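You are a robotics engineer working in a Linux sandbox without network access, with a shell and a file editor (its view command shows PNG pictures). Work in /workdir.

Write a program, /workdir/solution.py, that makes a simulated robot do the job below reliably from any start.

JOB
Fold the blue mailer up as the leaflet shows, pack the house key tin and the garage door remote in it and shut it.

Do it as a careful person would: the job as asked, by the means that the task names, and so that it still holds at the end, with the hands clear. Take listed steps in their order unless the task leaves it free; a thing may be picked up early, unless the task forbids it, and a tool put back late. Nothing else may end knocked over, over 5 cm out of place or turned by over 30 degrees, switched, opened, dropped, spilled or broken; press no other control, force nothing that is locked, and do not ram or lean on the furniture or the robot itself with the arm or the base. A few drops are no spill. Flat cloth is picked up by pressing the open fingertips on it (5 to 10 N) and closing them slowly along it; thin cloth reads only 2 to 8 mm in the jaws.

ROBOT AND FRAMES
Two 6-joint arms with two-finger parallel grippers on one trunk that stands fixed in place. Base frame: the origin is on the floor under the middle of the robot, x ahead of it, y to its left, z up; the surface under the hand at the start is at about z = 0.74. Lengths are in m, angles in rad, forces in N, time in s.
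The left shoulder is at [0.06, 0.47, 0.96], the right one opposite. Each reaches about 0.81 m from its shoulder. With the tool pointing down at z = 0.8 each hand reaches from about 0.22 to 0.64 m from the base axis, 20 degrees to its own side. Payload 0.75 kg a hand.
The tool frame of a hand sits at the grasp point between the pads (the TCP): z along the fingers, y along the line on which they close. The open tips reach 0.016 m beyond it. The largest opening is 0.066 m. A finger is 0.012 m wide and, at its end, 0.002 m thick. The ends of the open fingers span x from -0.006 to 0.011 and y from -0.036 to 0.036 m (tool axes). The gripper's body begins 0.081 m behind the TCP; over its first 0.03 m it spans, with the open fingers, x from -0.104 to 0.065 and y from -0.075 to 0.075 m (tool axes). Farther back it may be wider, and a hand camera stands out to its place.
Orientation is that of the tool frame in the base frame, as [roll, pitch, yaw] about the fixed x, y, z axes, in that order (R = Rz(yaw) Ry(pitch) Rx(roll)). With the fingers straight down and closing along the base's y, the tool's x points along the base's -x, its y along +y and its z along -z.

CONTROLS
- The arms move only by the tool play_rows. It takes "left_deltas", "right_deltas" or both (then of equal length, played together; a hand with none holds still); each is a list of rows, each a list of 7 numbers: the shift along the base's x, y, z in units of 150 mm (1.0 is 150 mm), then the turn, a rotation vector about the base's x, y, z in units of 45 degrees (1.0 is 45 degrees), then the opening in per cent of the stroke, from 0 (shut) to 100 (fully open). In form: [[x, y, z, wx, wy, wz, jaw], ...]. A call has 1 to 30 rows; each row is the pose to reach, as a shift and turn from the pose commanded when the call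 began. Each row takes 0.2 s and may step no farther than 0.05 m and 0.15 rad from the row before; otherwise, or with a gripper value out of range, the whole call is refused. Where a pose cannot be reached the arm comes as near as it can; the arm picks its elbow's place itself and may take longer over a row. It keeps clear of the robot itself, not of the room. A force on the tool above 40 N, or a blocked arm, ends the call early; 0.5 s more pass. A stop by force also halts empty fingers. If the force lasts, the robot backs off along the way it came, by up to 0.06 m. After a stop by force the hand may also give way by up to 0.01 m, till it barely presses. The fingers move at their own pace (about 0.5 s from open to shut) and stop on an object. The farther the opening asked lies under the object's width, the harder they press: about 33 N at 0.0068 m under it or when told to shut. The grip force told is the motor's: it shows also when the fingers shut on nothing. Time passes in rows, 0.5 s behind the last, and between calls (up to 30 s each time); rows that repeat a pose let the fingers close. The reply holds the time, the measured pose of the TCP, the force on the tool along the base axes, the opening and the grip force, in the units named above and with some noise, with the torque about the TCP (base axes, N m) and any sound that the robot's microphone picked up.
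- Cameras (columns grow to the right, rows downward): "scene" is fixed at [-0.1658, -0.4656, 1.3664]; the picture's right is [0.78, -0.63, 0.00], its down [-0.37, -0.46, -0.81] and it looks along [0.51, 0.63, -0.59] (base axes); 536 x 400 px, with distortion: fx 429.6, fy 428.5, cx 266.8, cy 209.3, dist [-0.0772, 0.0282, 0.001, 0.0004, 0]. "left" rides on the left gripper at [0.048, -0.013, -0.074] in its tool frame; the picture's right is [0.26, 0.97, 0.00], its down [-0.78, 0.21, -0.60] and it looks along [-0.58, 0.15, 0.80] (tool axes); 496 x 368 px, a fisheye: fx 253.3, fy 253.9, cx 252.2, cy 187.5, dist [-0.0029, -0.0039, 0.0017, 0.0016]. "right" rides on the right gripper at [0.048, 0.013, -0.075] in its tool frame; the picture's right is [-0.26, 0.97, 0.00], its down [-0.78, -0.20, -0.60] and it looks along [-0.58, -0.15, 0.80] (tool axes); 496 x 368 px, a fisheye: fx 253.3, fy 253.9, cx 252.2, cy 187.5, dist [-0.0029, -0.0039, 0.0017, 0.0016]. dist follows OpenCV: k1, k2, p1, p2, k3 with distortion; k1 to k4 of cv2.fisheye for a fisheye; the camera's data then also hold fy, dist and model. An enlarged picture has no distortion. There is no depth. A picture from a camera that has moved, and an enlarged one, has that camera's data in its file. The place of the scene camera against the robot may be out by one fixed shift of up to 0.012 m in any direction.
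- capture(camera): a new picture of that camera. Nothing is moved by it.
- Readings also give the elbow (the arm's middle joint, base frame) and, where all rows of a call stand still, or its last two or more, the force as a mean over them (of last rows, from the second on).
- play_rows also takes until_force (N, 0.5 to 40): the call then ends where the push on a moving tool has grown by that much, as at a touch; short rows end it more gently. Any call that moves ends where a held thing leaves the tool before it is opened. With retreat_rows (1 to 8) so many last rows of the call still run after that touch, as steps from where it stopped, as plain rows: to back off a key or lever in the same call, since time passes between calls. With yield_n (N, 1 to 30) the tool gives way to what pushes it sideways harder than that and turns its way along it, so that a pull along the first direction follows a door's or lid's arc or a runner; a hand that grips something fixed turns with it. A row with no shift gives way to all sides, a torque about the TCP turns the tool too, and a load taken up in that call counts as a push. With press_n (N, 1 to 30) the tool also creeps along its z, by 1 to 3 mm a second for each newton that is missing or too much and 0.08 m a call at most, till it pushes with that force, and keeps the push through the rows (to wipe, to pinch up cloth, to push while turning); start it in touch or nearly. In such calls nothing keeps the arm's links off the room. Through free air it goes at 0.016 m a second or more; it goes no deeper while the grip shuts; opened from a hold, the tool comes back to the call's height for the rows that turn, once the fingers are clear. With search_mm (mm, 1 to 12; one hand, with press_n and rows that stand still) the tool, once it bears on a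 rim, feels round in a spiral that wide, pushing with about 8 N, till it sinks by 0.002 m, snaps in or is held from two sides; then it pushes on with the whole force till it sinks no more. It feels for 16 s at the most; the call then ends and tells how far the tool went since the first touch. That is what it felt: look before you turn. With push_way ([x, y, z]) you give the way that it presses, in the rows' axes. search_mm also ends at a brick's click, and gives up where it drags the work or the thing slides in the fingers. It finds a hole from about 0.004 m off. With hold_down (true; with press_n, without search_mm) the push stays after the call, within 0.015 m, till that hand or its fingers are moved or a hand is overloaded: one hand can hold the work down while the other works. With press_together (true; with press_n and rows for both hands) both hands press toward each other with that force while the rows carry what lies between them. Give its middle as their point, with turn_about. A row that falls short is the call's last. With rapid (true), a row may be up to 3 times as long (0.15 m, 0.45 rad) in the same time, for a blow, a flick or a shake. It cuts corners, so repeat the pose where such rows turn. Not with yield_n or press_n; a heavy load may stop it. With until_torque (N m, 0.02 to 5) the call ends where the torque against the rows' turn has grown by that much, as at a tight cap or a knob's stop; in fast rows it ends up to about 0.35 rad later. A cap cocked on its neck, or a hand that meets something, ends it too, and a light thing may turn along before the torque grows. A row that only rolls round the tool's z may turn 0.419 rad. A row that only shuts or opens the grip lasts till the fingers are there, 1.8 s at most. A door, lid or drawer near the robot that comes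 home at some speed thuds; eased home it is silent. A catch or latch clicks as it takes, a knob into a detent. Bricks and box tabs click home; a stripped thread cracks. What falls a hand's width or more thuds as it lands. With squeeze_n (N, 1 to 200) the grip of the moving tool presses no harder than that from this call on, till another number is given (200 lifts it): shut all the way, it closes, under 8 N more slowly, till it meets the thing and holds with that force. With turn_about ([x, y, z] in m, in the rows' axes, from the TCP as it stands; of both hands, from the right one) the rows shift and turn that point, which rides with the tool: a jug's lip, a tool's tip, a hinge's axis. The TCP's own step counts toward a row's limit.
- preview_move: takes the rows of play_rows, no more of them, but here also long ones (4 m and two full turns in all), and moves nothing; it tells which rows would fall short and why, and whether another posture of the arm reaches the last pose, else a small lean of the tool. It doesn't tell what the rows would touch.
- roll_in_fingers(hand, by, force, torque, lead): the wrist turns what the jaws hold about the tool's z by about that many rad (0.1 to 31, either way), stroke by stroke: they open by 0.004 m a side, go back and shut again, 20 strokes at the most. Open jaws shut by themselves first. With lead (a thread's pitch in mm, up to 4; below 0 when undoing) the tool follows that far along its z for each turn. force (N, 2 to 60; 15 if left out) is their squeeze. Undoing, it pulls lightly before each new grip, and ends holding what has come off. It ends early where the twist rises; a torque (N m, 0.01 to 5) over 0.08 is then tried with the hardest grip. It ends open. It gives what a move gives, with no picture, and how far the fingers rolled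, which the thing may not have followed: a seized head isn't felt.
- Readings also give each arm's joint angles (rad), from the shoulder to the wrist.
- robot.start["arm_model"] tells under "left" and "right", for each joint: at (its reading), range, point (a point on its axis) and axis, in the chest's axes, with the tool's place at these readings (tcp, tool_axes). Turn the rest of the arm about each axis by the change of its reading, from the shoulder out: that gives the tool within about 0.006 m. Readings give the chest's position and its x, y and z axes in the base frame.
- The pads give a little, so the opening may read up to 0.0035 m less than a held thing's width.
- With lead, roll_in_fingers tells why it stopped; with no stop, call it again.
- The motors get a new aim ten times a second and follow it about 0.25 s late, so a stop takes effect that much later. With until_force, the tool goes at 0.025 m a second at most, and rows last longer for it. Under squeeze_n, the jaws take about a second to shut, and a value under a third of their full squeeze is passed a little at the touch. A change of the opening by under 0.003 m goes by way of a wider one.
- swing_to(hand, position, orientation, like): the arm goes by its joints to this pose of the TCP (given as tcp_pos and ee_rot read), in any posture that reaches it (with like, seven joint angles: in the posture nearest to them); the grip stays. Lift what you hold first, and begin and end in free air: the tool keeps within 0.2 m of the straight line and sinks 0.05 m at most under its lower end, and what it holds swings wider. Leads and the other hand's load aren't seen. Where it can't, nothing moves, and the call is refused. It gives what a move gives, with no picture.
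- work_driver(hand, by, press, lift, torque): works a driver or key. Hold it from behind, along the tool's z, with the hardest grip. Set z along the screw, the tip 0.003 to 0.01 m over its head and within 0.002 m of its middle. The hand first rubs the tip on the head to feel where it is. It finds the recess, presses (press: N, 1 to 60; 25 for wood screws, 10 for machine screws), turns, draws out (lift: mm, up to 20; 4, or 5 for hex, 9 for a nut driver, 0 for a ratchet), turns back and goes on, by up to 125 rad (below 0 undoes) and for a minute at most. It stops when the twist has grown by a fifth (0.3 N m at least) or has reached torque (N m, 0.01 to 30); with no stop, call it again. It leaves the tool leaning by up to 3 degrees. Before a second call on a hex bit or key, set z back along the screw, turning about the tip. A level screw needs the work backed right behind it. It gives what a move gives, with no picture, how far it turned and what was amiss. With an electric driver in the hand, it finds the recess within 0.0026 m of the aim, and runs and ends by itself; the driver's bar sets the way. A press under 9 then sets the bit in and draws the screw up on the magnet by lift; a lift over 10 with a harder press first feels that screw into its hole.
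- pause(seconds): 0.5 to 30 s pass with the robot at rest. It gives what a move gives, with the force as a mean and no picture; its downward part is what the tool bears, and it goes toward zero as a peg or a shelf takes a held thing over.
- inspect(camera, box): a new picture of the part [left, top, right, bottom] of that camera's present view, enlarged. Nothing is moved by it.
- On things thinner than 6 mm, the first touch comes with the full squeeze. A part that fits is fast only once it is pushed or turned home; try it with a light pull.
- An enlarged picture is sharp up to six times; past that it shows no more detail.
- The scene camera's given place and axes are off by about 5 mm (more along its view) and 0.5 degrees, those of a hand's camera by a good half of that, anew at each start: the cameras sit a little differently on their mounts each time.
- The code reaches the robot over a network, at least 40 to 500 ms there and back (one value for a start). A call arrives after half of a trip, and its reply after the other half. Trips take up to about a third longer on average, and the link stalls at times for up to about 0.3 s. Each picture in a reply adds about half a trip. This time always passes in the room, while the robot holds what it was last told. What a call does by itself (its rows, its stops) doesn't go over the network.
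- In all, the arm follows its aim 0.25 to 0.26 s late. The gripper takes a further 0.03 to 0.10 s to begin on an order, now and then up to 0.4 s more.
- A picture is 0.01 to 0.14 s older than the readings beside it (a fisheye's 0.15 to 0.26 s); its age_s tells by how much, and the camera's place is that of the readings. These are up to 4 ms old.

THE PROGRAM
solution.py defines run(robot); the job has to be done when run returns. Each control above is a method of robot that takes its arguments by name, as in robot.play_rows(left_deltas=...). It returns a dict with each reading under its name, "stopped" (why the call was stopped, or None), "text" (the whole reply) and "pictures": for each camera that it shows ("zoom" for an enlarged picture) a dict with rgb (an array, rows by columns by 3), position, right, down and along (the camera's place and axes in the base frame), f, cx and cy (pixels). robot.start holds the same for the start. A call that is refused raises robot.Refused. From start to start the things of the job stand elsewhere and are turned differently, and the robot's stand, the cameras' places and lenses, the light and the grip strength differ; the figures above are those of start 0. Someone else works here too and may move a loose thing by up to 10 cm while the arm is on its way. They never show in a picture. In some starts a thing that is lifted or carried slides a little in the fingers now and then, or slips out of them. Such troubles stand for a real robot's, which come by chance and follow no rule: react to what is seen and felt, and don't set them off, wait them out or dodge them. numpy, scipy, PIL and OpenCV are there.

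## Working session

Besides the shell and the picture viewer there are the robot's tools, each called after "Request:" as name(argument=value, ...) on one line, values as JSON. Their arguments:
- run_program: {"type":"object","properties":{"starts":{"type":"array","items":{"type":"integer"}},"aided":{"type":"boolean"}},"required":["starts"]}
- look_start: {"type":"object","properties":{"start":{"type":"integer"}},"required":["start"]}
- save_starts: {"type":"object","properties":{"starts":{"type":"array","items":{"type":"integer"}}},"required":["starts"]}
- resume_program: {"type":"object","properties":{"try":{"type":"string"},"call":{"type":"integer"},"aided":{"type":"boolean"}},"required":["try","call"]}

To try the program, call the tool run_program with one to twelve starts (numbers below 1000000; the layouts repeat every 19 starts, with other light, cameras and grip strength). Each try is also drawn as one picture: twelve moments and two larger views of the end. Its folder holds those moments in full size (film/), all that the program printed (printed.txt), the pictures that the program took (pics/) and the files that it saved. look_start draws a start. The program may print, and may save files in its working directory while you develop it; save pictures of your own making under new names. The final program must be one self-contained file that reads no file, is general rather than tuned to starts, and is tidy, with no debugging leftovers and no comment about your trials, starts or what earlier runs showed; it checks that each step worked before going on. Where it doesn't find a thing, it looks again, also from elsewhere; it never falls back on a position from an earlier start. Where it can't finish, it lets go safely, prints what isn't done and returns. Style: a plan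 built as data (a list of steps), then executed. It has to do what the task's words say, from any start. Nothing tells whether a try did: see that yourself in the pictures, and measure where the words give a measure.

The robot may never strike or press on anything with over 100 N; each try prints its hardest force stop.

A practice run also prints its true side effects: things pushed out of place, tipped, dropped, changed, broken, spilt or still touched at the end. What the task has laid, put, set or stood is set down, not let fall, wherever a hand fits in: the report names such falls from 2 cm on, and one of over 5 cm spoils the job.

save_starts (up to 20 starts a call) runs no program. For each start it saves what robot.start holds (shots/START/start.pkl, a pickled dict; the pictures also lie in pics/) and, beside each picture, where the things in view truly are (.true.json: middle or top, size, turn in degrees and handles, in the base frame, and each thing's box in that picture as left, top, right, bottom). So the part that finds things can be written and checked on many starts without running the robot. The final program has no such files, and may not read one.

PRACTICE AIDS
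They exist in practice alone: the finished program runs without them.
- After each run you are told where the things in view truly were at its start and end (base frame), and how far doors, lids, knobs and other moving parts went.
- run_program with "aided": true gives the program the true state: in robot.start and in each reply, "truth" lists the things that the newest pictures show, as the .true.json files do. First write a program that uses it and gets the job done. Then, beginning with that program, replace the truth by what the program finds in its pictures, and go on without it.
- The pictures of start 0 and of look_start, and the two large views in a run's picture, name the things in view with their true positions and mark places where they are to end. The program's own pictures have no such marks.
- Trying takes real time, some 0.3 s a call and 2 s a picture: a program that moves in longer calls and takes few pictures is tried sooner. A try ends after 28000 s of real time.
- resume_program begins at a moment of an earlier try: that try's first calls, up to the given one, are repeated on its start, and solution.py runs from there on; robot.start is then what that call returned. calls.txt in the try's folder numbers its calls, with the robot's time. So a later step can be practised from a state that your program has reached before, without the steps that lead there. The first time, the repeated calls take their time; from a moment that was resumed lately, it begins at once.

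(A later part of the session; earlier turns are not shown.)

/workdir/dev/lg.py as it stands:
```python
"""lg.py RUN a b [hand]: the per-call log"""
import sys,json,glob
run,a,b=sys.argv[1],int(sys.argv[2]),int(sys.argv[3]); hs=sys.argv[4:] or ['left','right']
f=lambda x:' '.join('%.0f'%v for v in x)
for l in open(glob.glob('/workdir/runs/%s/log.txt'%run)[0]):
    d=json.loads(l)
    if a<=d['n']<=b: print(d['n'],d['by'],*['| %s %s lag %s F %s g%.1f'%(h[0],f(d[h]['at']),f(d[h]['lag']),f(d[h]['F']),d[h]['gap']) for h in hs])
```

```bash
cd /workdir && cat dev/over.py; for s in 40 41 42 43; do echo "--- $s"; tail -22 runs/071_start$s/dev.txt | cut -c1-230; done
```

```text
# ---------------------------------------------------------------- development overlay
import re,pickle,json,sys,glob,copy,traceback
np.set_printoptions(precision=0,suppress=True,linewidth=200)
def tname(n): return n[12:].replace(' wall top',' top').replace(' wall','').replace('lid wing','wing').replace('tuck ','')
def short(n): return ''.join(w[0] for w in n.split()).upper() if ' ' in n else n
def caller():
    f=sys._getframe(2)
    while f.f_code.co_name in ('look','look_round','play','go','move','swing','together','jaws','press','take','pause','rise','touch_down','steer','see_lid'): f=f.f_back
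    return f.f_code.co_name
class Spy:
    def __init__(s,r): s.r=r; s.n=0; s.start=r.start; s.Refused=r.Refused; s.truth={}; s.t=0
    def __getattr__(s,k):
        def call(**a):
            s.n+=1; s.last=k; r=getattr(s.r,k)(**a); s.t=r.get('t',s.t)
            for t in r.get('truth') or []: s.truth[t['name']]=t
            for w in ('click','thud','crack'):
                if w in r.get('text',''): LOG('   sound #%d %s'%(s.n,w))
            if r.get('stopped'): LOG('   stop #%d %s'%(s.n,r['stopped'][:110]))
            return r
        return call
class Stop(Exception): pass
def LOG(*a): print(*a,file=open('dev.txt','a'))
class Dev(Job):
    gauge=np.zeros(3); k=0; dry=False
    def take(s,r):
        Job.take(s,r)
        if not s.dry: open('log.txt','a').write(json.dumps(dict(n=s.robot.n,by=caller(),**{h:dict(at=list(s.at(h).round(1)),lag=list(s.lag(h).round(1)),F=list((s.frame.R.T@a.force).round()),gap=round(a.gap,1),q=list(np.degrees(a.q).round(1))) for h,a in s.arms.items()}),default=float)+'\n')
        if not s.dry and caller() in EACH and s.robot.last=='play_rows': s.zoom(caller(),110)
        return r
    def true(s):
        T={tname(n):t['now'] for n,t in s.robot.truth.items() if 'now' in t and 'mailer' in n}; t=s.robot.truth.get('blue mailer')
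        if t: T.update(x=t['centre'][0]*1000+s.gauge[0],y=t['centre'][1]*1000+s.gauge[1],yaw=wrap(t['yaw']+90)+s.gauge[2],tilt=t['tilt'])
        return T
    def picture(s,hand):
        v=Job.picture(s,hand); s.views=getattr(s,'views',[])[-3:]+[v]; return v
    def keep(s,tag,views,**more):
        s.k+=1; pickle.dump(dict(views=[(v.arm.name,v.q,v.lens) for v in views],cal={h:(a.bias,a.mount) for h,a in s.arms.items()},truth=s.true(),things=dict(s.robot.truth),**more),open('v%03d_%s.pkl'%(s.k,tag),'wb'))
    def look(s,movers=(),target=(0,0,30),folds=None,cameras=HANDS,tilted=False,instead=None):
        s.who=caller(); s.robot.truth={}
        if s.dry:
            s.seen=dict(left=0,right=0)
            s.state.update({n:a for n,(a,_) in (folds or {}).items()},z=12*tilted,roll=0,pitch=0)
            if movers: s.swing({h:[s.outlook(h,target)] for h in movers},WORLD)
            return 0
        return Job.look(s,movers,target,folds,cameras,tilted,instead)
    def survey(s):
        if s.dry: s.aside(*HANDS); return s.believe(dict(zip(('x','y','yaw'),s.robot.r.place)))
        Job.survey(s); T=s.true()
        if 'x' in T: s.gauge=np.array([s.state[k]-T[k] for k in ('x','y','yaw')])
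        LOG('gauge',s.gauge,*[np.degrees(a.bias) for a in s.arms.values()])
    def see_thing(s,hand,name,middle,reach):
        if s.dry and reach<50: s.flipflop=getattr(s,'flipflop',0)+1; return (s.frame.world((2,0,19)),s.frame.yaw+90) if s.flipflop%3==0 else None
        if s.dry: return (vec(443,358,16),157) if name==TIN else (vec(381,-262,16),-5)
        s.robot.truth={}; r=Job.see_thing(s,hand,name,middle,reach); t=s.robot.truth.get(name); s.keep('thing',s.views[-1:],name=name,middle=middle,reach=reach)
        LOG('#%d v%d'%(s.robot.n,s.k),name[:5],r and (s.frame.local(r[0])[:2] if reach<50 else r[0][:2]),r and t and ('err',r[0][:2]-np.array(t['centre'][:2])*1000-s.gauge[:2],round(wrap(np.degrees(0)+r[1]-t['yaw'])),'tilt',t['tilt'])); return r
    def in_hand(s,name):
        if s.dry: return vec(0,0,5)
        s.robot.truth={}; r=Job.in_hand(s,name); t=s.robot.truth.get(name); s.keep('held',s.views[-1:],name=name); tip,R=s.arms[FETCHER[name]].tip()
        LOG('#%d v%d held'%(s.robot.n,s.k),r,t and ('true',(np.array(t['centre'])*1000-TABLE+s.gauge*(1,1,0)-tip)@R+(0,0,8),t['tilt'])); return r
    def zoom(s,tag,rad=150):
        if s.dry or not ZOOM: return
        c=s.robot.start['pictures']['scene']; P=(s.frame.world((20,0,50))+TABLE)/1000-c['position']; d=P@np.array([c['right'],c['down'],c['along']]).T
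        uv=d[:2]/d[2]*c['f']+(c['cx'],c['cy']); k=c['f']*rad/1000/np.linalg.norm(P); s.robot.truth={}
        r=s.robot.inspect(camera='scene',box=[int(x) for x in (max(0,uv[0]-k*1.33),max(0,uv[1]-k),min(536,uv[0]+k*1.33),min(400,uv[1]+k))])
        cv2.imwrite('z%03d_%s.png'%(s.robot.n,tag),r['pictures']['zoom']['rgb'][...,::-1]); T=s.true()
        new={k:v for k,v in T.items() if k in PANELS and abs(v-getattr(s,'told',{}).get(k,0))>2.5}; s.told={**getattr(s,'told',{}),**new}
        if new or not tag in EACH: LOG('#%d TRUE %s'%(s.robot.n,tag),' '.join('%s=%.0f'%(short(k),v) for k,v in sorted(new.items())))
_fit=fit_mailer
def fit_mailer(views,expected,spreads):
    st=_fit(views,expected,spreads); s=JOB; T=s.true(); s.keep(s.who,views,expected=dict(expected),spreads=spreads,state=st)
    big=lambda k:k in T and abs(st[k]-T[k])>(3 if k in ('x','y') else 1.5 if k=='yaw' else 5)
    LOG('#%d v%d %s m%.2f'%(s.robot.n,s.k,s.who,misfit(views,st)),' '.join('%s%.0f'%(short(k)+'=' if k not in ('x','y','yaw') else '',st[k])+('(%.0f)'%T[k] if big(k) else '') for k in spreads if spreads[k]>=5 or big(k) and abs(st[k]-T[k])>8))
    return st
_ear,_edge=ear_angle,front_edge_shows
def ear_angle(view,state,name):
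    if JOB.dry: return state[name]
    a=_ear(view,state,name); LOG('   ear',a,'true %.0f'%JOB.true().get(name,0)); return a
def front_edge_shows(view,frame):
    if JOB.dry: return True
    a=_edge(view,frame); LOG('   edge shows',a); return a
import os
VAR=int((re.findall(r'start(\d+)',os.getcwd()) or [0])[-1])
ENDS=(4,5,7,8,9,10,13,14,15); ONCE=(); EACH=(); ZOOM=True; RESUME=None; STOP=99
_run=run
def wrapped(i,step):
    def f(job,*a):
        if not job.dry:
            job.pause(0.5); job.at_step=i
            pickle.dump((job.robot.n,job.robot.start,{k:v for k,v in job.__dict__.items() if k not in ('robot','arms','views','frame','seen')},{h:x.__dict__ for h,x in job.arms.items()}),open('s%02d.pkl'%i,'wb'))
            LOG('== %d %s #%d t%.0f'%(i,step.__name__,job.robot.n,job.robot.t))
        else: print('==',i,step.__name__)
        try: getattr(job,step.__name__)(*a)
        except Exception as e:
            LOG('!!',repr(e)[:160],[(x.name,x.lineno) for x in traceback.extract_tb(e.__traceback__)][1:4]); job.zoom('fail%d'%i)
            if i in ONCE and not job.dry: job.withdraw(); raise Stop()
            raise
        if i in ENDS: job.zoom('end%d'%i)
    return f
def run(robot):
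    global JOB,Job_,PLAN
    spy=Spy(robot); first=0; dry=type(robot).__name__=='Mock'
    if RESUME and not dry:
        first=RESUME[1]; spy.n,spy.start,d,arms=pickle.load(open(glob.glob('/workdir/runs/%s/s%02d.pkl'%RESUME)[0],'rb'))
    JOB=Dev(spy); JOB.dry=dry
    if dry: robot.dry=JOB; JOB.dry_setup=robot.setup(JOB,globals())
    elif RESUME:
        JOB.__dict__.update(d); JOB.believe({})
        for h,a in JOB.arms.items(): a.__dict__.update(arms[h])
    PLAN=[(t,wrapped(i,f),*a) for i,(t,f,*a) in enumerate(PLAN)][first:STOP]
    _run.__globals__['make_job']=lambda r:JOB
    src=_run.__code__.replace(co_names=tuple('make_job' if n=='Job' else n for n in _run.__code__.co_names))
    try: type(_run)(src,globals())(spy)
    except Stop: pass
    if not dry: print('t',spy.t)
--- 40
#447 TRUE tuck flap=116
#449 TRUE tuck back=88 flap=113 lid=70
#451 TRUE tuck flap=98
#454 v54 flap_is_in m0.02 390 14 -8 lid=71 RW=95(103)
   edge shows True
#455 TRUE end14 
== 15 shut #456 t791
#464 TRUE shut LW=163 lid=65
#466 TRUE shut LW=103
#468 TRUE shut flap=92 front=82 lid=83
#470 TRUE shut flap=84 lid=95
#477 v55 flap_is_in m0.02 390 14 -8 lid=94 RW=95(103)
   edge shows False
!! Trouble('the lid does not stay shut') [('shut', 1392), ('require', 765)]
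#478 TRUE fail15 
== 15 shut #482 t838
#485 v56 flap_is_in m0.03 391 14 -8 lid=91 flap=98(84) RW=95(103)
   edge shows False
#488 v57 find_lid m0.02 389 15 -8 lid=96 flap=74 LW=103 RW=95(103)
   stop #489 stopped in row 7 (left hand): the force on the tool passed its limit at 40 N (the readings are from after the 
!! Trouble('stopped in row 7 (left hand): the force on the tool passed its limit at 40 N (the readings are from after the stop); the commanded pose is now the meas [('shut', 1373), ('tuck', 1342), ('clamp_wing', 1298)]
#490 TRUE fail15 
--- 41
#466 TRUE tuck flap=44
#468 TRUE tuck flap=92
#470 TRUE tuck flap=115
#474 TRUE tuck back=91 flap=112 lid=65
#476 TRUE tuck flap=104
#479 v57 flap_is_in m0.03 389 7 -6 lid=68
   edge shows True
#480 TRUE end14 
== 15 shut #481 t910
#489 TRUE shut front=87 LW=162 lid=59
#491 TRUE shut flap=67 LW=103 lid=55 RI=90
#493 TRUE shut flap=61 lid=79
#495 TRUE shut flap=37 lid=84
#498 TRUE shut flap=46 lid=44
#502 v58 flap_is_in m0.10 374(383) 38 -8 back=83(91) lid=52(44) flap=91(46)
!! Trouble('the lid does not stay shut') [('shut', 1392), ('require', 765)]
#503 TRUE fail15 
== 15 shut #507 t963
#510 v59 flap_is_in m0.07 378(383) 37 -8 lid=49 flap=98(46)
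#513 v60 find_lid m0.01 381 36 -8 lid=45 flap=44 LW=102 RW=96(103)
!! Trouble('the left wing is not clamped on the lid') [('shut', 1373), ('tuck', 1342), ('clamp_wing', 1304)]
#518 TRUE fail15 LW=172 lid=37
--- 42
#456 TRUE tuck flap=114
#460 TRUE tuck back=91 flap=110 lid=66
#462 TRUE tuck flap=104
#465 v56 flap_is_in m0.01 396 7 -7 lid=68
   edge shows True
#466 TRUE end14 
== 15 shut #467 t901
#475 TRUE shut front=88 LW=159 lid=62
#477 TRUE shut LW=103
#479 TRUE shut flap=96 front=83 lid=81
#481 TRUE shut flap=88 lid=92
#488 v57 flap_is_in m0.01 395 7 -8 lid=91
   edge shows False
!! Trouble('the lid does not stay shut') [('shut', 1392), ('require', 765)]
#489 TRUE fail15 
== 15 shut #490 t950
#493 v58 flap_is_in m0.02 394 7 -8 lid=83(92)
   edge shows True
#510 v59 flap_is_in m0.01 395 7 -8 lid=91
   edge shows False
!! Trouble('the lid does not stay shut') [('shut', 1392), ('require', 765)]
#511 TRUE fail15 
--- 43
#463 v55 flap_is_in m0.16 371(392) 11 7(-10) back=83(91) lid=66 flap=104(25)
#465 TRUE tuck lid=56
#467 v56 tuck m0.09 374(389) 9 2(-10) back=82(91) lid=51 flap=51(25)
#473 TRUE tuck flap=34
#475 TRUE tuck flap=41
#477 TRUE tuck flap=51
#479 TRUE tuck flap=67
#481 TRUE tuck flap=88
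#483 TRUE tuck flap=81 lid=67
#485 TRUE tuck flap=44
#488 v57 flap_is_in m0.15 374(395) 14(9) 5(-10) back=83(91) lid=67 flap=104(44)
#490 TRUE tuck lid=59
#492 v58 tuck m0.09 375(393) 6 1(-10) back=82(91) lid=40(59) flap=61(44)
#506 TRUE tuck flap=50
   stop #507 stopped in row 18 (left hand): the force on the tool passed its limit at 41 N (the readings are from after the
#508 TRUE tuck LI=86 lid=69
!! Trouble('stopped in row 18 (left hand): the force on the tool passed its limit at 41 N (the readings are from after the stop); the commanded pose is now the mea [('tuck', 1360), ('together', 390), ('play', 358)]
#509 TRUE fail14 
== 14 tuck #516 t853
#519 v59 find_lid m0.01 390 5 -13 lid=27 flap=42 LW=103 RW=96(103)
!! Trouble('the left wing is not clamped on the lid') [('tuck', 1342), ('clamp_wing', 1304), ('require', 765)]
#524 TRUE fail14 flap=44 LW=104 lid=20
```

```bash
cd /workdir && cat src/b_arm.py | sed -n 1,259p
```

```text
# ---------------------------------------------------------------- the arms

JOINTS = [0, 1, 3, 4, 5, 6]
PLAY = np.radians([0.27, 1.1, 0.5, 0.4, 0.35, 0.3])   # how far friction keeps each joint behind its aim
TIP = 16.0
WIDE = 66.0
DOWN = [0, 0, -1]


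def camera_pose(picture):
    axes = np.array([picture[key] for key in ("right", "down", "along")]).T
    return np.array(picture["position"]) * 1000 - TABLE, Rotation.from_matrix(axes).as_matrix()


class Arm:
    """One arm: q is read, `plan` is where it should be, `aim` is what it was told, `bias` the encoders' error."""

    def __init__(self, name, start):
        model, chest = start["arm_model"][name], np.array(start["chest position"])
        self.name = name
        self.rest = np.array(model["at"])[JOINTS]
        self.limits = np.array(model["range"])[JOINTS]
        self.points = (np.array(model["point"])[JOINTS] + chest) * 1000 - TABLE
        self.axes = np.array([a / np.linalg.norm(a) for a in np.array(model["axis"])[JOINTS]])
        self.tcp = (np.array(model["tcp"]) + chest) * 1000 - TABLE
        self.tool = Rotation.from_matrix(np.array(model["tool_axes"]).T).as_matrix()
        self.bias, self.mount = np.zeros(6), np.zeros(6)
        self.flipped = False
        self.read(start)
        (p, R), (eye, axes) = self.pose, camera_pose(start["pictures"][name])
        self.seat = R.T @ (eye - p), R.T @ axes
        self.plan, self.aim, self.jaw = self.q.copy(), self.q.copy(), min(WIDE, self.gap)

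    def read(self, reply):
        get = lambda key: np.array(reply[self.name + "_" + key])
        self.pose = get("tcp_pos") * 1000 - TABLE, Rotation.from_euler("xyz", get("ee_rot")).as_matrix()
        self.q = self.inverse(*self.pose, get("joint angles")[JOINTS])
        self.gap, self.force, self.grip = get("finger_gap") * 1000, get("ft_force"), get("finger_force")

    def chain(self, q):
        R, t, axes, points = np.eye(3), np.zeros(3), [], []
        for axis, point, turn in zip(self.axes, self.points, q - self.rest):
            axes.append(R @ axis)
            points.append(R @ point + t)
            E = rodrigues(axis * turn)
            t, R = t + R @ (point - E @ point), R @ E
        return R @ self.tcp + t, R @ self.tool, np.array(axes), np.array(points)

    def forward(self, q):
        return self.chain(q)[:2]

    def inverse(self, p, R, seed):
        q = np.array(seed, float)
        for _ in range(60):
            at, turn, axes, points = self.chain(q)
            J = np.r_[np.cross(axes, at - points).T / 1000, axes.T]
            error = np.r_[(p - at) / 1000, rotvec(R @ turn.T)]
            step = np.linalg.solve(J.T @ J + 1e-5 * np.eye(6), J.T @ error)
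            q += step / max(1, abs(step).max() / 0.3)
            if abs(step).max() < 1e-5:
                break
        return q

    def tip(self, q=None):
        """The true place of the middle between the fingertips, and the tool's true axes."""
        p, R = self.forward((self.q if q is None else q) + self.bias)
        return p + R[:, 2] * TIP, R

    def solve(self, p, R, seed=None):
        """Joint readings for a tip pose: near `seed`, or else in the usual posture."""
        if seed is not None:
            q = self.inverse(p - R[:, 2] * TIP, R, seed + self.bias)
        else:
            way = p - R[:, 2] * 200 - self.points[0]
            waist = np.arctan2(way[1], way[0]) * self.axes[0, 2]
            q = self.inverse(p - R[:, 2] * TIP, R, vec(waist, 0.6, 1.3, 0, 0.9, 0))
            if (q[4] < 0) != self.flipped:
                q[3:] = q[3] + np.pi, -q[4], q[5] + np.pi
            q = (q + np.pi) % (2 * np.pi) - np.pi
        q = q - self.bias
        if np.linalg.norm(self.tip(q)[0] - p) > 0.5 or (q < self.limits[:, 0] + 0.02).any() \
                or (q > self.limits[:, 1] - 0.02).any():
            raise Trouble("the %s hand cannot reach %s (joints %s)" % (self.name, p.round(), np.degrees(q).round()))
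        return q

    def reaches(self, p, R):
        with suppress(Trouble):
            return self.solve(p, R)[2] > 0.1

    def row(self, origin, aim):
        p, R = self.forward(aim)
        row = [*(p - origin[0]) / 150, *rotvec(R @ origin[1].T) / (np.pi / 4), min(100, self.jaw / WIDE * 100)]
        return [float(x) for x in row]

    def halt(self):
        self.plan, self.aim = self.q.copy(), self.q.copy()

    def line(self, frame, waypoints, step, turn, start=None):
        """Rows (joints, opening) along straight lines through (tip, axes, opening); None keeps a value."""
        (q, jaw), rows = start or (self.plan, self.jaw), []
        p, R = self.tip(q)
        for waypoint in waypoints:
            to, axes, opening = (*waypoint, None, None)[:3]
            p1 = p if to is None else frame.world(to)
            R1 = R if axes is None else frame.R @ axes
            jaw1 = jaw if opening is None else opening
            w = rotvec(R1 @ R.T)
            n = max(1, int(np.ceil(max(np.linalg.norm(p1 - p) / step, np.degrees(np.linalg.norm(w)) / turn))))
            for k in np.arange(1, n + 1) / n:
                q = self.solve(p + (p1 - p) * k, rodrigues(w * k) @ R, q)
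                rows.append((q, jaw + (jaw1 - jaw) * k))
            p, R, jaw = p1, R1, jaw1
        return rows

    def swing(self, start, p, R, jaw):
        """Rows that go by the joints from `start` to a tip pose."""
        goal = self.solve(p, R)
        for n in range(1, 200):
            path = [start + (goal - start) * k / n for k in range(n + 1)]
            poses = [self.forward(q) for q in path]
            if all(np.linalg.norm(b[0] - a[0]) < 32 and np.linalg.norm(rotvec(b[1] @ a[1].T)) < 0.11
                   for a, b in zip(poses, poses[1:])):
                return [(q, jaw) for q in path[1:]]


class Hands:
    """Moves both arms, leading each joint by its play."""

    def __init__(self, robot):
        self.robot = robot
        self.arms = {hand: Arm(hand, robot.start) for hand in HANDS}
        self.frame = WORLD
        self.clicked = False

    def take(self, reply):
        self.clicked |= "click" in reply["text"]
        for arm in self.arms.values():
            arm.read(reply)
        return reply

    def play(self, paths, wait=0, free=False, lead=6, **options):
        """Plays rows for one or both arms. After a `free` move the arms are taken to be where they were planned."""
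        count = max(len(rows) for rows in paths.values()) + wait
        first = 0
        while first < count:
            deltas = {}
            for hand, rows in paths.items():
                arm = self.arms[hand]
                origin = arm.forward(arm.aim)
                deltas[hand + "_deltas"] = []
                for k in range(first, min(count, first + 24)):
                    q, arm.jaw = rows[min(k, len(rows) - 1)]
                    shift = np.clip((q - arm.plan) * lead, -0.7 * PLAY, 0.7 * PLAY)
                    arm.aim = q + np.clip(arm.aim - arm.plan + shift, -PLAY, PLAY)
                    arm.plan = q
                    deltas[hand + "_deltas"].append(arm.row(origin, arm.aim))
            reply = self.take(self.robot.play_rows(**deltas, **options))
            if not reply["stopped"]:
                first += 24
                continue
            for hand in paths:
                self.arms[hand].halt()
            if "left the tool" not in reply["stopped"]:
                raise Trouble(reply["stopped"])
            off = lambda k: sum(abs(rows[min(k, len(rows) - 1)][0] - self.arms[hand].q).max() for hand, rows in paths.items())
            first = min(range(first + 1, first + 25), key=off)
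        if free:
            for hand in paths:
                arm = self.arms[hand]
                arm.aim, arm.plan = arm.aim + arm.q - arm.plan, arm.q.copy()

    def go(self, ways, step=20, turn=5, **options):
        """ways: {hand: waypoints in the mailer's frame}"""
        self.play({hand: self.arms[hand].line(self.frame, w, step, turn) for hand, w in ways.items()}, **options)

    def move(self, hand, *waypoints, **options):
        self.go({hand: waypoints}, **options)

    def steer(self, hand, holder, waypoints, **options):
        """Passes the waypoints against the card's spring: what the tip falls short of one is added to the next."""
        rest, lead = self.at(holder), np.zeros(3)
        for p, *others in waypoints:
            self.move(hand, (p + lead, *others), **options)
            lead = np.clip(lead + p + self.at(holder) - rest - self.at(hand), -14, 14)
        return lead

    def together(self, stops, step, turn):
        """Both hands pass each stop, {hand: waypoint}, at the same moment."""
        paths = {hand: [] for hand in stops[0]}
        for stop in stops:
            fine = {hand: self.arms[hand].line(self.frame, [w], step / 3, turn / 3, *paths[hand][-1:])
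                    for hand, w in stop.items()}
            count = -(-max(len(rows) for rows in fine.values()) // 3)
            for hand, rows in fine.items():
                paths[hand] += [rows[-(-k * len(rows) // count) - 1] for k in range(1, count + 1)]
        self.play(paths)

    def swing(self, poses, frame=None, **options):
        """poses: {hand: tip poses (tip, axes, opening) in free air, taken in turn}"""
        frame = frame or self.frame
        paths = {}
        for hand, stops in poses.items():
            arm, rows = self.arms[hand], []
            for p, R, jaw in stops:
                rows += arm.swing(rows[-1][0] if rows else arm.plan, frame.world(p), frame.R @ R, jaw)
            paths[hand] = rows
        self.play(paths, free=True, **options)

    def take_up_play(self, hand, way, count):
        """Slowly leads the joints for a move along `way`, without moving yet."""
        arm = self.arms[hand]
        p, R = arm.tip(arm.plan)
        lead = np.clip(arm.aim - arm.plan + 6 * (arm.solve(p + self.frame.R @ way, R, arm.plan) - arm.plan), -PLAY, PLAY)
        aims = np.linspace(arm.aim, arm.plan + lead, count + 1)[1:]
        origin = arm.forward(arm.aim)
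        reply = self.take(self.robot.play_rows(**{hand + "_deltas": [arm.row(origin, aim) for aim in aims]}))
        arm.aim = aims[-1]
        if reply["stopped"]:
            arm.halt()
            raise Trouble(reply["stopped"])

    def press(self, hands, force, rows=7, **options):
        self.go({hand: [(None,)] for hand in hands}, wait=rows, press_n=force, push_way=DOWN, free=True, **options)

    def jaws(self, hand, opening, wait=2):
        self.move(hand, (None, None, opening), wait=wait)

    def flip(self, hand, p, R):
        """Takes the wrist over to its other posture, ending at a tip pose in free air."""
        arm = self.arms[hand]
        arm.flipped = not arm.flipped
        goal = arm.solve(self.frame.world(p), self.frame.R @ R)
        at, axes = arm.forward(goal)
        self.take(self.robot.swing_to(hand=hand, position=((at + TABLE) / 1000).tolist(),
                                      orientation=Rotation.from_matrix(axes).as_euler("xyz").tolist(),
                                      like=np.insert(goal, 2, 0).tolist()))
        arm.aim, arm.plan = goal, arm.q.copy()

    def at(self, hand):
        return self.frame.local(self.arms[hand].tip()[0])

    def planned_pose(self, hand):
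        p, R = self.arms[hand].tip(self.arms[hand].plan)
        return self.frame.local(p), self.frame.R.T @ R

    def planned(self, hand):
        return self.planned_pose(hand)[0]

    def pose(self, hand):
        return self.at(hand), self.frame.R.T @ self.arms[hand].tip()[1]

    def lag(self, hand):
        """How far something holds the tip off its planned place."""
        return self.at(hand) - self.planned(hand)

    def pause(self, seconds):
        self.take(self.robot.pause(seconds=seconds))
```

```bash
cd /workdir && cat src/c_look.py; cat dev/mont.py dev/raw.py dev/see.py
```

```text
# ---------------------------------------------------------------- pictures

class View:
    """A picture of a hand's camera with the joint readings at which it was taken."""

    def __init__(self, arm, picture):
        p, R = camera_pose(picture)
        R = R @ arm.seat[1].T
        self.arm, self.q, self.lens = arm, arm.inverse(p - R @ arm.seat[0], R, arm.q), picture
        self.rgb = cv2.GaussianBlur(picture["rgb"].astype("f4"), (0, 0), 0.7)
        red, blue = self.rgb[..., 0], self.rgb[..., 2]
        self.tint = blue - red - 0.1 * (blue + red)
        self.blue = self.tint > 6
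        wood = (red - blue > 12 + 0.12 * (red + blue)) & (red > 0.38 * np.percentile(red, 95))
        self.clear = wood | (self.rgb.min(2) > 105) & (self.tint < 0)
        self.votes = cv2.resize(self.blue * np.float32(1) - self.clear, None, fx=0.5, fy=0.5,
                                interpolation=cv2.INTER_AREA)

    def camera(self):
        arm = self.arm
        p, R = arm.forward(self.q + arm.bias)
        return p + R @ (arm.seat[0] + arm.mount[:3]), R @ rodrigues(arm.mount[3:]) @ arm.seat[1]

    def project(self, points):
        p, R = self.camera()
        d, lens = (points - p) @ R, self.lens
        r = np.maximum(np.hypot(d[..., 0], d[..., 1]), 1e-6)
        angle = np.minimum(np.arctan2(r, d[..., 2]), 1.7)
        scale = angle * np.polyval([*lens["dist"][::-1], 1], np.minimum(angle, 1.3) ** 2) / r
        return d[..., :2] * scale[..., None] * (lens["f"], lens["fy"]) + (lens["cx"], lens["cy"])

    def sample(self, image, pixels, outside=0):
        return map_coordinates(image.astype("f4"), [pixels[..., 1], pixels[..., 0]], order=1, cval=outside)

    def flatten(self, image, xs, ys, origin, axes=np.eye(3)):
        """The image as it lies on the xy plane of the given axes; rows go with x."""
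        pixels = self.project(origin + xs[:, None, None] * axes[:, 0] + ys[:, None] * axes[:, 1]).astype("f4")
        return cv2.remap(image.astype("f4"), pixels[..., 0], pixels[..., 1], cv2.INTER_LINEAR)


def rim_samples(step=5.0):
    """Points round each panel on the flat blank: panel, place, outward direction, and whether it is mid-edge."""
    rows = []
    for index, (_, _, _, outline) in enumerate(PANELS.values()):
        corners = np.array(outline, float)
        turn = np.sign(cv2.contourArea(corners.astype("f4"), True))
        for a, b in zip(corners, np.roll(corners, -1, 0)):
            length = np.linalg.norm(b - a)
            n, out = int(np.ceil(length / step)), turn * vec(b[1] - a[1], a[0] - b[0]) / length
            rows += [(index, *(a + (b - a) * k / n), 0, *out, 0, k > 0) for k in range(n)]
    rows = np.array(rows)
    return rows[:, 0].astype(int), rows[:, 1:4], rows[:, 4:7], rows[:, 7] > 0


RIM_PANEL, RIM, RIM_OUT, RIM_MID = rim_samples()
RIM_STARTS = np.flatnonzero(np.diff(RIM_PANEL)) + 1


def rim_points(state):
    """The rim points of both faces in the world, with outward directions. state: x, y, yaw, tilts and folds."""
    poses = panel_poses(state)
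    base = rz(state["yaw"]) @ tilt_of(state)
    R = np.array([base @ poses[name][0] for name in PANELS])[RIM_PANEL]
    t = np.array([base @ poses[name][1] for name in PANELS])[RIM_PANEL] + (state["x"], state["y"], state.get("z", 0))
    under = np.einsum("nij,nj->ni", R, RIM) + t
    return np.array([under, under + R[:, :, 2] * CARD]), np.einsum("nij,nj->ni", R, RIM_OUT)


def silhouette(view, pixels, scale):
    mask = np.zeros([int(n * scale) for n in view.blue.shape], "u1")
    for face in pixels:
        for outline in np.split(((face + 0.5) * scale * 16 - 8).round().astype("i4"), RIM_STARTS):
            cv2.fillPoly(mask, [outline], 1, shift=4)
    return mask


def find_edges(view, state, reach):
    """For rim points that should stand against the background: which, the edge found near them and its normal."""
    points, out = rim_points(state)
    pixels = view.project(points)
    along = view.project(points + np.cross(out, points[1] - points[0]) / CARD) - pixels
    normal = along[..., ::-1] * (1, -1) / np.maximum(np.linalg.norm(along, axis=-1, keepdims=True), 1e-6)
    mask = silhouette(view, pixels, 2)
    covered = lambda by: view.sample(mask, (pixels + normal * by) * 2 + 0.5, 1) > 0.3
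    flip = covered(1.2) | covered(3)
    free = (~flip | ~(covered(-1.2) | covered(-3))) & RIM_MID
    normal[flip] *= -1
    apart = ((pixels - pixels[::-1]) * normal).sum(-1)
    which = np.nonzero(free & (apart >= 0))
    pixels, normal = pixels[which], normal[which]
    steps = np.arange(-reach - 3, reach + 3.1, 0.5)
    line = pixels[:, None] + steps[:, None] * normal[:, None]
    tint = view.sample(view.tint, line)
    inside, outside = view.sample(view.blue, line)[:, :-12], view.sample(view.clear, line)[:, 12:]
    drop = tint[:, 4:-8] - tint[:, 8:-4]
    score = np.where((inside > 0.9) & (outside > 0.9), drop * np.exp(-(steps[6:-6] / reach) ** 2), 0)
    best = np.arange(len(score)), score.argmax(1)
    above_middle = (tint[:, 6:-6] - (tint[:, :-12] + tint[:, 12:]) / 2)[best]
    offset = steps[6:-6][best[1]] + np.clip(above_middle / np.maximum(drop[best] / 2, 1), -1, 1)
    found = score[best] > 0
    return tuple(w[found] for w in which), (pixels + offset[:, None] * normal)[found], normal[found]


def edge_errors(views, state, edges):
    points = rim_points(state)[0]
    return [((view.project(points[which]) - target) * normal).sum(1)
            for view, (which, target, normal) in zip(views, edges)]


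def fit_edges(views, values, spread, apply, reaches):
    """Moves `values` (known to within `spread`) till the outline of apply(values) lies on the edges in the views."""
    x = np.zeros(len(values))
    for reach in reaches:
        edges = [find_edges(view, apply(values + x * spread), reach) for view in views]
        errors = lambda x: np.concatenate(edge_errors(views, apply(values + x * spread), edges))
        r, noise = errors(x), max(0.7, reach / 5)
        J = np.array([errors(x + step) - r for step in np.eye(len(x)) * 0.01]).T * 100
        change = np.zeros(len(x))
        for _ in range(4):
            weight = 0.15 / (noise ** 2 + (r + J @ change) ** 2)
            firmness = J.T @ (J * weight[:, None]) + np.eye(len(x))
            change = -np.linalg.solve(firmness, J.T @ (weight * r) + x)
        x += change
    state = apply(values + x * spread)
    return state, edge_errors(views, state, edges)


def find_blank(views):
    """The rough place of the flat blank, by trying its shape at every turn on a plan view."""
    xs, ys, half = np.arange(0, 800, 5), np.arange(-450, 650, 5), 52
    votes = sum(view.flatten(view.blue * 1.0 - view.clear, xs, ys, UP * CARD) for view in views)
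    best = (-np.inf,)
    for yaw in range(-180, 180, 4):
        shape = np.zeros((2 * half + 1, 2 * half + 1), "f4")
        for outline in np.split(rim_points(dict(x=0, y=0, yaw=yaw))[0][0], RIM_STARTS):
            cv2.fillPoly(shape, [(outline[:, 1::-1] / 5 + half).round().astype("i4")], 1)
        match = cv2.matchTemplate(cv2.copyMakeBorder(votes, *[half] * 4, cv2.BORDER_CONSTANT), shape, cv2.TM_CCORR)
        i, j = np.unravel_index(match.argmax(), match.shape)
        best = max(best, (match[i, j] / shape.sum(), xs[i], ys[j], yaw))
    return dict(x=best[1], y=best[2], yaw=best[3])


def calibrate(arms, views):
    """Fits the encoders' errors, the cameras' seats and the place of the flat blank to the views."""
    def apply(values):
        for k, arm in enumerate(arms):
            arm.bias, arm.mount = values[3 + 12 * k:9 + 12 * k], values[9 + 12 * k:15 + 12 * k]
        return dict(zip(("x", "y", "yaw"), values))

    values = np.zeros(3 + 12 * len(arms))
    apply(values)
    values[:3] = list(find_blank(views).values())
    per_arm = np.r_[np.radians([1.5, 1.5, 1.5, 2.5, 2.5, 2.5]), [4] * 3, [0.006] * 3]
    spread = np.r_[25, 25, 8, np.tile(per_arm, len(arms))]
    return fit_edges(views, values, spread, apply, (45, 40, 30, 22, 15, 10, 6, 4, 3, 3))


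def descend(cost, size, steps):
    """A pattern search from zero, one value at a time."""
    x = np.zeros(size)
    best = cost(x)
    for step in steps:
        for _ in range(8):
            before = best
            for move in np.r_[np.eye(size), -np.eye(size)] * step:
                if (tried := cost(x + move)) < best:
                    x, best = x + move, tried
            if best == before:
                break
    return x, best


def joined(patches, region):
    """The patches that reach into the region."""
    labels = cv2.connectedComponents(patches.astype("u1"))[1]
    return np.isin(labels, np.unique(labels[patches & region]))


def misfit(views, state):
    """The share of the mailer's area in the views that the model gets wrong."""
    wrong = right = 0
    for view in views:
        mask = silhouette(view, view.project(rim_points(state)[0]), 1) > 0
        wrong += (mask & joined(view.clear, ~mask)).sum() + (~mask & joined(view.blue, mask)).sum()
        right += (mask & view.blue).sum()
    return (wrong + 1) / (wrong + right + 1)


def fit_mailer(views, expected, spreads):
    """The mailer's state in the views. spreads: how far each value may be off the expected one."""
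    loose = [key for key in spreads if spreads[key] >= 5]
    moved = lambda x: {**expected, **{k: expected.get(k, 0) + spreads[k] * v for k, v in zip(loose, x)}}

    def cost(x):
        points = rim_points(moved(x))[0]
        return 12 * np.log1p(x ** 2).sum() - sum(view.votes[silhouette(view, view.project(points), 0.5) > 0].sum()
                                                 for view in views)

    rough = moved(descend(cost, len(loose), (1.5, 0.7, 0.3, 0.12))[0])
    return fit_edges(views, vec(*[rough.get(key, 0) for key in spreads]), vec(*spreads.values()),
                     lambda values: {**expected, **dict(zip(spreads, values))}, (14, 9, 5, 3))[0]


def ear_angle(view, state, name):
    """The angle at which an upright ear stands out darkest against what lies round its free edges."""
    _, point, az, _ = PANELS[name]
    whole = RIM_PANEL == list(PANELS).index(name)
    free = whole & ((RIM - vec(*point, 0)) @ heading(az) > 10)
    shade = np.log(view.rgb.max(2) + 10)
    grown = lambda mask, by: (cv2.dilate if by > 0 else cv2.erode)(mask, np.ones((3, 3), "u1"), iterations=abs(by))

    def covered(points):
        hull = cv2.convexHull(view.project(points).reshape(-1, 2).astype("f4"))
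        return cv2.fillPoly(np.zeros(shade.shape, "u1"), [(hull * 16).round().astype("i4")], 1, shift=4)

    def contrast(angle):
        points = rim_points({**state, name: angle})[0]
        ear, near = covered(points[:, whole]), grown(covered(points[:, free]), 3) > 0
        outside, inside = (grown(ear, 3) > grown(ear, 1)) & near, (ear > grown(ear, -3)) & near
        return np.percentile(shade[outside], 35) - np.percentile(shade[inside], 65) if inside.any() else -1

    return max(range(-60, 130, 4), key=contrast)


def front_edge_shows(view, frame):
    """Whether the brown cut edge on top of the front wall is to be seen."""
    pixels = view.project(frame.world([(-46.5, v, 59.5) for v in range(-62, -12, 2)]))
    return (view.sample(cv2.erode(view.tint, np.ones((7, 7), "u1")), pixels, 1) < 0).mean() > 0.5


# ---------------------------------------------------------------- the things to pack

TIN, REMOTE = "house key tin", "garage door remote"
SIZES = {TIN: (82.0, 50.0), REMOTE: (72.0, 44.0)}
THICK = 16.0


def draw_top(name, pitch):
    """The shades of a thing's matt top at `pitch` mm a pixel, with the places of its rows (lengthwise) and columns."""
    length, width = SIZES[name]
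    top = np.full((int(length * 4), int(width * 4)), 1 if name == TIN else 0.3, "f4")
    at = lambda along, across: (int((across + width / 2) * 4), int((along + length / 2) * 4))
    patch = lambda a, b, shade: cv2.rectangle(top, at(*a), at(*b), shade, -1)
    if name == TIN:
        patch((-28.5, -13.5), (28.5, -7), 0.62)
        cv2.circle(top, at(-12.5, 7), 26, 0.25, 10)
        for a, b in (((-6, 5.2), (21, 8.8)), ((11, 0), (13.5, 6)), ((16, 1.5), (19, 6))):
            patch(a, b, 0.25)
    else:
        patch((-28.5, -15), (1.5, 15), 0.8)
        patch((6, -2), (29, 2), 0.6)
    rim = 15 if name == TIN else 6
    xs, ys = (np.arange(-(n := (size - rim) // (2 * pitch)), n + 1) * pitch for size in (length, width))
    top = cv2.GaussianBlur(top, (0, 0), 2 * pitch + 1)
    return map_coordinates(top, np.meshgrid((xs + length / 2) * 4, (ys + width / 2) * 4, indexing="ij")), xs, ys


def fit_thing(view, name, middle, axes, shifts, turns):
    """Moves a thing's top along and about its own axes, by about the given spreads, till it matches the picture."""
    top, xs, ys = draw_top(name, 1)
    grey, spreads = np.log(view.rgb[..., :2].mean(2) + 10), np.r_[shifts, np.radians(turns)]
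    pose = lambda x: (middle + axes @ (x * spreads)[:3], axes @ rodrigues((x * spreads)[3:]))

    def pattern(image, blur):
        values = (cv2.GaussianBlur(image, (0, 0), blur) - cv2.GaussianBlur(image, (0, 0), 2.5 * blur)).ravel()
        return values / (np.linalg.norm(values) + 1e-6)

    x = np.zeros(6)
    for blur in np.repeat((3, 2, 1.4), 5):
        errors = lambda x: pattern(view.flatten(grey, xs, ys, *pose(x)), blur) - pattern(np.log(top), blur)
        r = errors(x)
        J = np.array([errors(x + step) - r for step in np.eye(6) * 0.1]).T * 10
        x -= np.linalg.solve(J.T @ J + 0.005 * np.eye(6), J.T @ r + 0.005 * x)
    return 1 - (errors(x) ** 2).sum() / 2, *pose(x)


def find_thing(view, name, middle, reach, axes=np.eye(3)):
    """The best match (score, middle, axes) for a thing's top in the xy plane of `axes`, within `reach` of `middle`."""
    top, grid = draw_top(name, 2)[0], np.arange(-reach - 46, reach + 47, 2.0)
    flat = view.flatten(cv2.GaussianBlur(view.rgb[..., :2].mean(2), (0, 0), 0.7), grid, grid, middle, axes)
    centre, matches = (len(grid) - 1) / 2, []
    for yaw in range(0, 360, 6):
        turned = cv2.warpAffine(flat, cv2.getRotationMatrix2D((centre, centre), -yaw, 1), flat.shape)
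        match = cv2.matchTemplate(turned, top, cv2.TM_CCOEFF_NORMED)
        match[cv2.matchTemplate(turned, top, cv2.TM_CCOEFF) < 25 * top.var() * top.size] = 0
        place = np.unravel_index(match.argmax(), match.shape)
        offset = (place + (np.array(top.shape) - 1) / 2 - centre) * 2
        matches.append((match[place], middle + axes @ rz(yaw) @ vec(*offset, 0), axes @ rz(yaw)))
    matches.sort(key=lambda match: -match[0])
    return max((fit_thing(view, name, p, R, (4, 4, 1), (0, 0, 5)) for _, p, R in matches[:4]), key=lambda m: m[0])
import sys,glob
from PIL import Image, ImageDraw
cols=int(sys.argv[1]); sc=float(sys.argv[2]); fs=[]
for a in sys.argv[3:]: fs+=sorted(glob.glob(a))
ims=[Image.open(f).convert('RGB') for f in fs]
W=int(max(i.size[0] for i in ims)*sc);H=int(max(i.size[1] for i in ims)*sc)
M=Image.new('RGB',(W*cols,H*((len(ims)+cols-1)//cols)))
for j,(f,im) in enumerate(zip(fs,ims)):
    im=im.resize((int(im.size[0]*sc),int(im.size[1]*sc)),Image.LANCZOS); ImageDraw.Draw(im).text((3,3),f.split('/')[-1][:-4],fill=(255,255,0))
    M.paste(im,((j%cols)*W,(j//cols)*H))
M.save('/workdir/pics/m0.png')
"""raw.py RUN n n [left|right] : saved views, plain"""
exec(open('/workdir/dev/views.py').read())
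ims=[]; hs=[a for a in sys.argv if a in HANDS] or HANDS
for a in sys.argv[1:]:
    if 'start' in a: run=a; continue
    if a in HANDS: continue
    d,V=load(glob.glob('/workdir/runs/%s/v%03d_*.pkl'%(run,int(a)))[0])
    for v in V:
        if v.arm.name in hs:
            c=v.project(vec(d['state']['x'],d['state']['y'],50)) if 'state' in d else (248,184)
            ims.append(cv2.getRectSubPix(v.lens['rgb'][...,::-1].copy(),(300,260),tuple(map(float,c))))
c=min(4,len(ims))
ims+=[ims[0]*0]*(-len(ims)%c)
cv2.imwrite('/workdir/pics/m0.png',np.vstack([np.hstack(ims[i:i+c]) for i in range(0,len(ims),c)]))
"""see.py RUN n n n : the model over the saved views"""
exec(open('/workdir/dev/views.py').read())
ims=[]
for a in sys.argv[1:]:
    if 'start' in a: run=a; continue
    d,V=load(glob.glob('/workdir/runs/%s/v%03d_*.pkl'%(run,int(a)))[0])
    for v in V:
        im=(v.lens['rgb'][...,::-1]).copy()
        if 'state' in d:
            px=v.project(rim_points(d['state'])[0]); m=silhouette(v,px,1)>0
            im[m&v.clear]=im[m&v.clear]//2+np.array([0,0,127],'u1'); im[~m&v.blue]=im[~m&v.blue]//2+np.array([0,127,0],'u1')
            for o in np.split(px[0],RIM_STARTS): cv2.polylines(im,[o.round().astype('i4')],True,(0,255,255),1)
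        ims.append(im)
c=min(3,len(ims)) if len(ims)!=4 else 2
ims+=[ims[0]*0]*(-len(ims)%c)
cv2.imwrite('/workdir/pics/m0.png',np.vstack([np.hstack(ims[i:i+c]) for i in range(0,len(ims),c)]))
```

```bash
cd /workdir && for s in 38 39 45 47 40 41 42; do echo "--- $s"; awk '/== 14 tuck/{f=1} f' runs/071_start$s/dev.txt | cut -c1-150 | sed 's/TRUE //; s/tuck //; s/shut //' | head -24 | tr '\n' ';'; echo; done; echo; awk '/== 13 /{f=1} f' runs/071_start43/dev.txt | cut -c1-150 | head -24
```

```text
--- 38
== 14 #452 t865;#454 lid=45;#456 v57 m0.02 384 10 -10 lid=45;#458 back=88;#462 flap=39 lid=48;#464 flap=57;#466 flap=92;#468 flap=112;#470 flap=116;#472 flap=106 lid=68;#474 flap=104;#477 v58 flap_is_in m0.05 392 12 -9 lid=72;   edge shows True;#478 end14 ;== 15 #479 t901;#489 LW=103;#491 flap=92 lid=88;#493 flap=87 lid=92;#500 v59 flap_is_in m0.05 390 14 -8 lid=91;   edge shows True;#501 end15 ;
--- 39
== 14 #423 t714;#425 lid=48;#427 v51 m0.01 381 4 -10 lid=48;#433 flap=27 lid=51;#435 flap=43;#437 flap=84;#439 flap=115;#443 back=90 flap=110 lid=68;#445 flap=102;#448 v52 flap_is_in m0.02 392 7 -7 lid=70;   edge shows True;#449 end14 ;== 15 #450 t744;#458 LW=166;#460 LW=103 lid=65;#462 flap=93 lid=85;#464 flap=87 lid=93;#471 v53 flap_is_in m0.03 391 6 -8 lid=95;   edge shows True;#472 end15 ;
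--- 45
== 14 #438 t796;#440 lid=49;#442 v54 m0.01 377 10 -8 lid=49 RW=95(103);#448 flap=41 lid=53;#450 flap=59;#452 flap=86;#454 flap=111;#456 flap=116;#458 flap=112 lid=71;#460 flap=96;#463 v55 flap_is_in m0.02 387 13 -6 lid=72 RW=95(103);   edge shows True;#464 end14 ;== 15 #465 t829;#475 LW=103;#477 back=87 flap=86 lid=92;#479 flap=84 lid=95;#486 v56 flap_is_in m0.02 385 14 -7 lid=95 RW=95(103);   edge shows True;#487 end15 ;
--- 47
== 14 #467 t870;#469 lid=47;#471 v60 m0.02 382 2 -7 lid=48;#477 flap=39;#479 flap=56;#481 flap=87;#483 flap=116;#487 back=89 flap=110 lid=69;#489 flap=102;#492 v61 flap_is_in m0.08 390 5 -5 lid=74;   edge shows True;#493 end14 ;== 15 #494 t905;#502 LW=162;#504 LW=103 lid=66;#506 flap=96 lid=82;#508 flap=86 lid=93;#515 v62 flap_is_in m0.09 391 7 -6 lid=94;   edge shows True;#516 end15 ;
--- 40
== 14 #429 t759;#431 lid=49;#433 v53 m0.01 379 13 -10 lid=48 RW=95(103);#439 flap=15 lid=54;#441 flap=30;#443 flap=60;#445 flap=102;#447 flap=116;#449 back=88 flap=113 lid=70;#451 flap=98;#454 v54 flap_is_in m0.02 390 14 -8 lid=71 RW=95(103);   edge shows True;#455 end14 ;== 15 #456 t791;#464 LW=163 lid=65;#466 LW=103;#468 flap=92 front=82 lid=83;#470 flap=84 lid=95;#477 v55 flap_is_in m0.02 390 14 -8 lid=94 RW=95(103);   edge shows False;!! Trouble('the lid does not stay shut') [('shut', 1392), ('require', 765)];#478 fail15 ;== 15 #482 t838;#485 v56 flap_is_in m0.03 391 14 -8 lid=91 flap=98(84) RW=95(103);
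--- 41
== 14 #454 t873;#456 back=86 lid=46;#458 v56 m0.01 378 5 -8 lid=45;#464 flap=28;#466 flap=44;#468 flap=92;#470 flap=115;#474 back=91 flap=112 lid=65;#476 flap=104;#479 v57 flap_is_in m0.03 389 7 -6 lid=68;   edge shows True;#480 end14 ;== 15 #481 t910;#489 front=87 LW=162 lid=59;#491 flap=67 LW=103 lid=55 RI=90;#493 flap=61 lid=79;#495 flap=37 lid=84;#498 flap=46 lid=44;#502 v58 flap_is_in m0.10 374(383) 38 -8 back=83(91) lid=52(44) flap=91(46);!! Trouble('the lid does not stay shut') [('shut', 1392), ('require', 765)];#503 fail15 ;== 15 #507 t963;#510 v59 flap_is_in m0.07 378(383) 37 -8 lid=49 flap=98(46);#513 v60 find_lid m0.01 381 36 -8 lid=45 flap=44 LW=102 RW=96(103);
--- 42
== 14 #440 t863;#442 back=86 lid=46;#444 v55 m0.02 384 5 -8 lid=47;#450 flap=37;#452 flap=54;#454 flap=94;#456 flap=114;#460 back=91 flap=110 lid=66;#462 flap=104;#465 v56 flap_is_in m0.01 396 7 -7 lid=68;   edge shows True;#466 end14 ;== 15 #467 t901;#475 front=88 LW=159 lid=62;#477 LW=103;#479 flap=96 front=83 lid=81;#481 flap=88 lid=92;#488 v57 flap_is_in m0.01 395 7 -8 lid=91;   edge shows False;!! Trouble('the lid does not stay shut') [('shut', 1392), ('require', 765)];#489 fail15 ;== 15 #490 t950;#493 v58 flap_is_in m0.02 394 7 -8 lid=83(92);   edge shows True;

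== 13 fold_wings #385 t670
#389 v50 settle m0.02 382 7 -8 front=91 lid=-57
#393 v51 raise_lid m0.04 382 8 -9 lid=-57
#402 v52 raise_lid m0.01 381 10 -9 lid=1
#436 v53 fold_wings m0.01 382 11 -9 back=83 RW=96(104) lid=1
#437 TRUE end13 LBE=89 LI=89 LW=172 lid=-1 RT=90 RW=104
== 14 tuck #438 t765
#440 TRUE tuck lid=45
#442 v54 tuck m0.02 384 11 -7 lid=47
#444 TRUE tuck back=88
#448 TRUE tuck flap=14 lid=49
#452 TRUE tuck flap=18 lid=61
#454 TRUE tuck flap=39
#456 TRUE tuck flap=51
#458 TRUE tuck back=91 flap=46 lid=67
#460 TRUE tuck flap=25
#463 v55 flap_is_in m0.16 371(392) 11 7(-10) back=83(91) lid=66 flap=104(25)
#465 TRUE tuck lid=56
#467 v56 tuck m0.09 374(389) 9 2(-10) back=82(91) lid=51 flap=51(25)
#473 TRUE tuck flap=34
#475 TRUE tuck flap=41
#477 TRUE tuck flap=51
#479 TRUE tuck flap=67
#481 TRUE tuck flap=88
```

```bash
cd /workdir && r=runs/071_start43; python dev/mont.py 4 0.62 $r/z444* $r/z446* $r/z448* $r/z450* $r/z452* $r/z454* $r/z456* $r/z458* && python dev/lg.py 071_start43 439 460; echo; python dev/lg.py 071_start39 424 446
```

```text
439 tuck | l 10 47 101 lag -2 2 2 F 1 -2 3 g5.0 | r 15 -145 236 lag 0 -0 3 F 1 1 -2 g65.9
441 tuck | l 10 47 101 lag -3 2 2 F 1 0 3 g5.0 | r 15 -144 236 lag 0 0 4 F -0 0 -2 g65.9
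443 tuck | l 8 47 101 lag -4 2 2 F 1 -1 3 g5.0 | r -13 28 193 lag -1 -4 -8 F -4 -7 -2 g0.0
445 tuck | l 8 47 101 lag -4 2 2 F 1 -1 2 g5.0 | r -12 31 170 lag 0 -1 -1 F -1 -3 0 g0.0
447 tuck | l 4 46 97 lag -7 1 -2 F -3 -1 -0 g5.3 | r -33 34 135 lag 8 2 14 F 5 5 5 g0.0
449 tuck | l 3 46 96 lag -8 1 -3 F -3 1 0 g5.8 | r -27 33 129 lag 11 1 17 F 4 2 9 g0.0
451 tuck | l 0 46 88 lag -11 1 -11 F -2 -0 -3 g8.2 | r -33 34 112 lag 11 3 22 F 3 1 14 g0.0
453 tuck | l 1 47 87 lag -11 2 -12 F -1 -1 -2 g8.3 | r -35 34 105 lag 5 5 22 F 2 1 13 g0.0
455 tuck | l 4 50 86 lag -8 5 -12 F 2 2 -2 g8.3 | r -31 37 102 lag -3 8 22 F -5 -5 13 g0.0
457 tuck | l 1 52 79 lag 4 7 5 F -1 7 12 g4.7 | r -34 39 89 lag -2 12 33 F -4 0 23 g0.0
459 tuck | l 1 50 79 lag 4 5 6 F 1 3 10 g5.2 | r -60 21 138 lag -3 -1 -3 F 1 1 -2 g0.0

424 tuck | l 12 47 101 lag -0 -0 2 F 1 -0 2 g5.3 | r 19 -144 236 lag 0 1 3 F 1 1 -1 g65.7
426 tuck | l 12 47 100 lag -0 -0 2 F 2 -1 2 g5.3 | r 19 -144 236 lag 0 1 4 F 0 1 -2 g65.7
428 tuck | l 9 46 99 lag -2 -0 1 F 1 -1 1 g5.3 | r -12 31 193 lag 1 -1 -7 F -4 -9 -2 g0.2
430 tuck | l 9 46 99 lag -2 -1 1 F 1 -0 3 g5.3 | r -12 32 167 lag 1 -0 -3 F 3 5 2 g0.2
432 tuck | l 6 45 96 lag -5 -1 -3 F -1 -1 -0 g5.4 | r -43 33 132 lag -2 1 11 F 0 4 6 g0.2
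434 tuck | l 6 46 96 lag -5 -1 -3 F 1 -1 0 g5.5 | r -44 33 122 lag -6 1 10 F -1 1 6 g0.2
436 tuck | l 9 47 97 lag -2 0 -2 F 3 -2 -0 g5.4 | r -35 34 104 lag -8 3 10 F -3 5 6 g0.2
438 tuck | l 10 47 97 lag -0 0 -2 F 2 -1 3 g5.2 | r -25 33 93 lag -10 2 6 F -6 -6 2 g0.2
440 tuck | l 12 49 98 lag 1 2 -1 F 5 -2 2 g5.1 | r -22 35 93 lag -16 4 5 F -9 -6 3 g0.2
442 tuck | l 1 50 80 lag 5 4 6 F 4 0 6 g5.2 | r -31 30 70 lag -10 -1 2 F -3 2 2 g0.2
444 tuck | l 1 50 79 lag 4 3 6 F 5 -0 10 g5.2 | r -61 18 138 lag -4 -4 -3 F -1 -1 -3 g0.2
446 flap_is_in | l 1 50 80 lag 4 3 6 F 4 1 9 g5.2 | r -49 -111 212 lag 3 5 12 F 2 5 -0 g66.1
```

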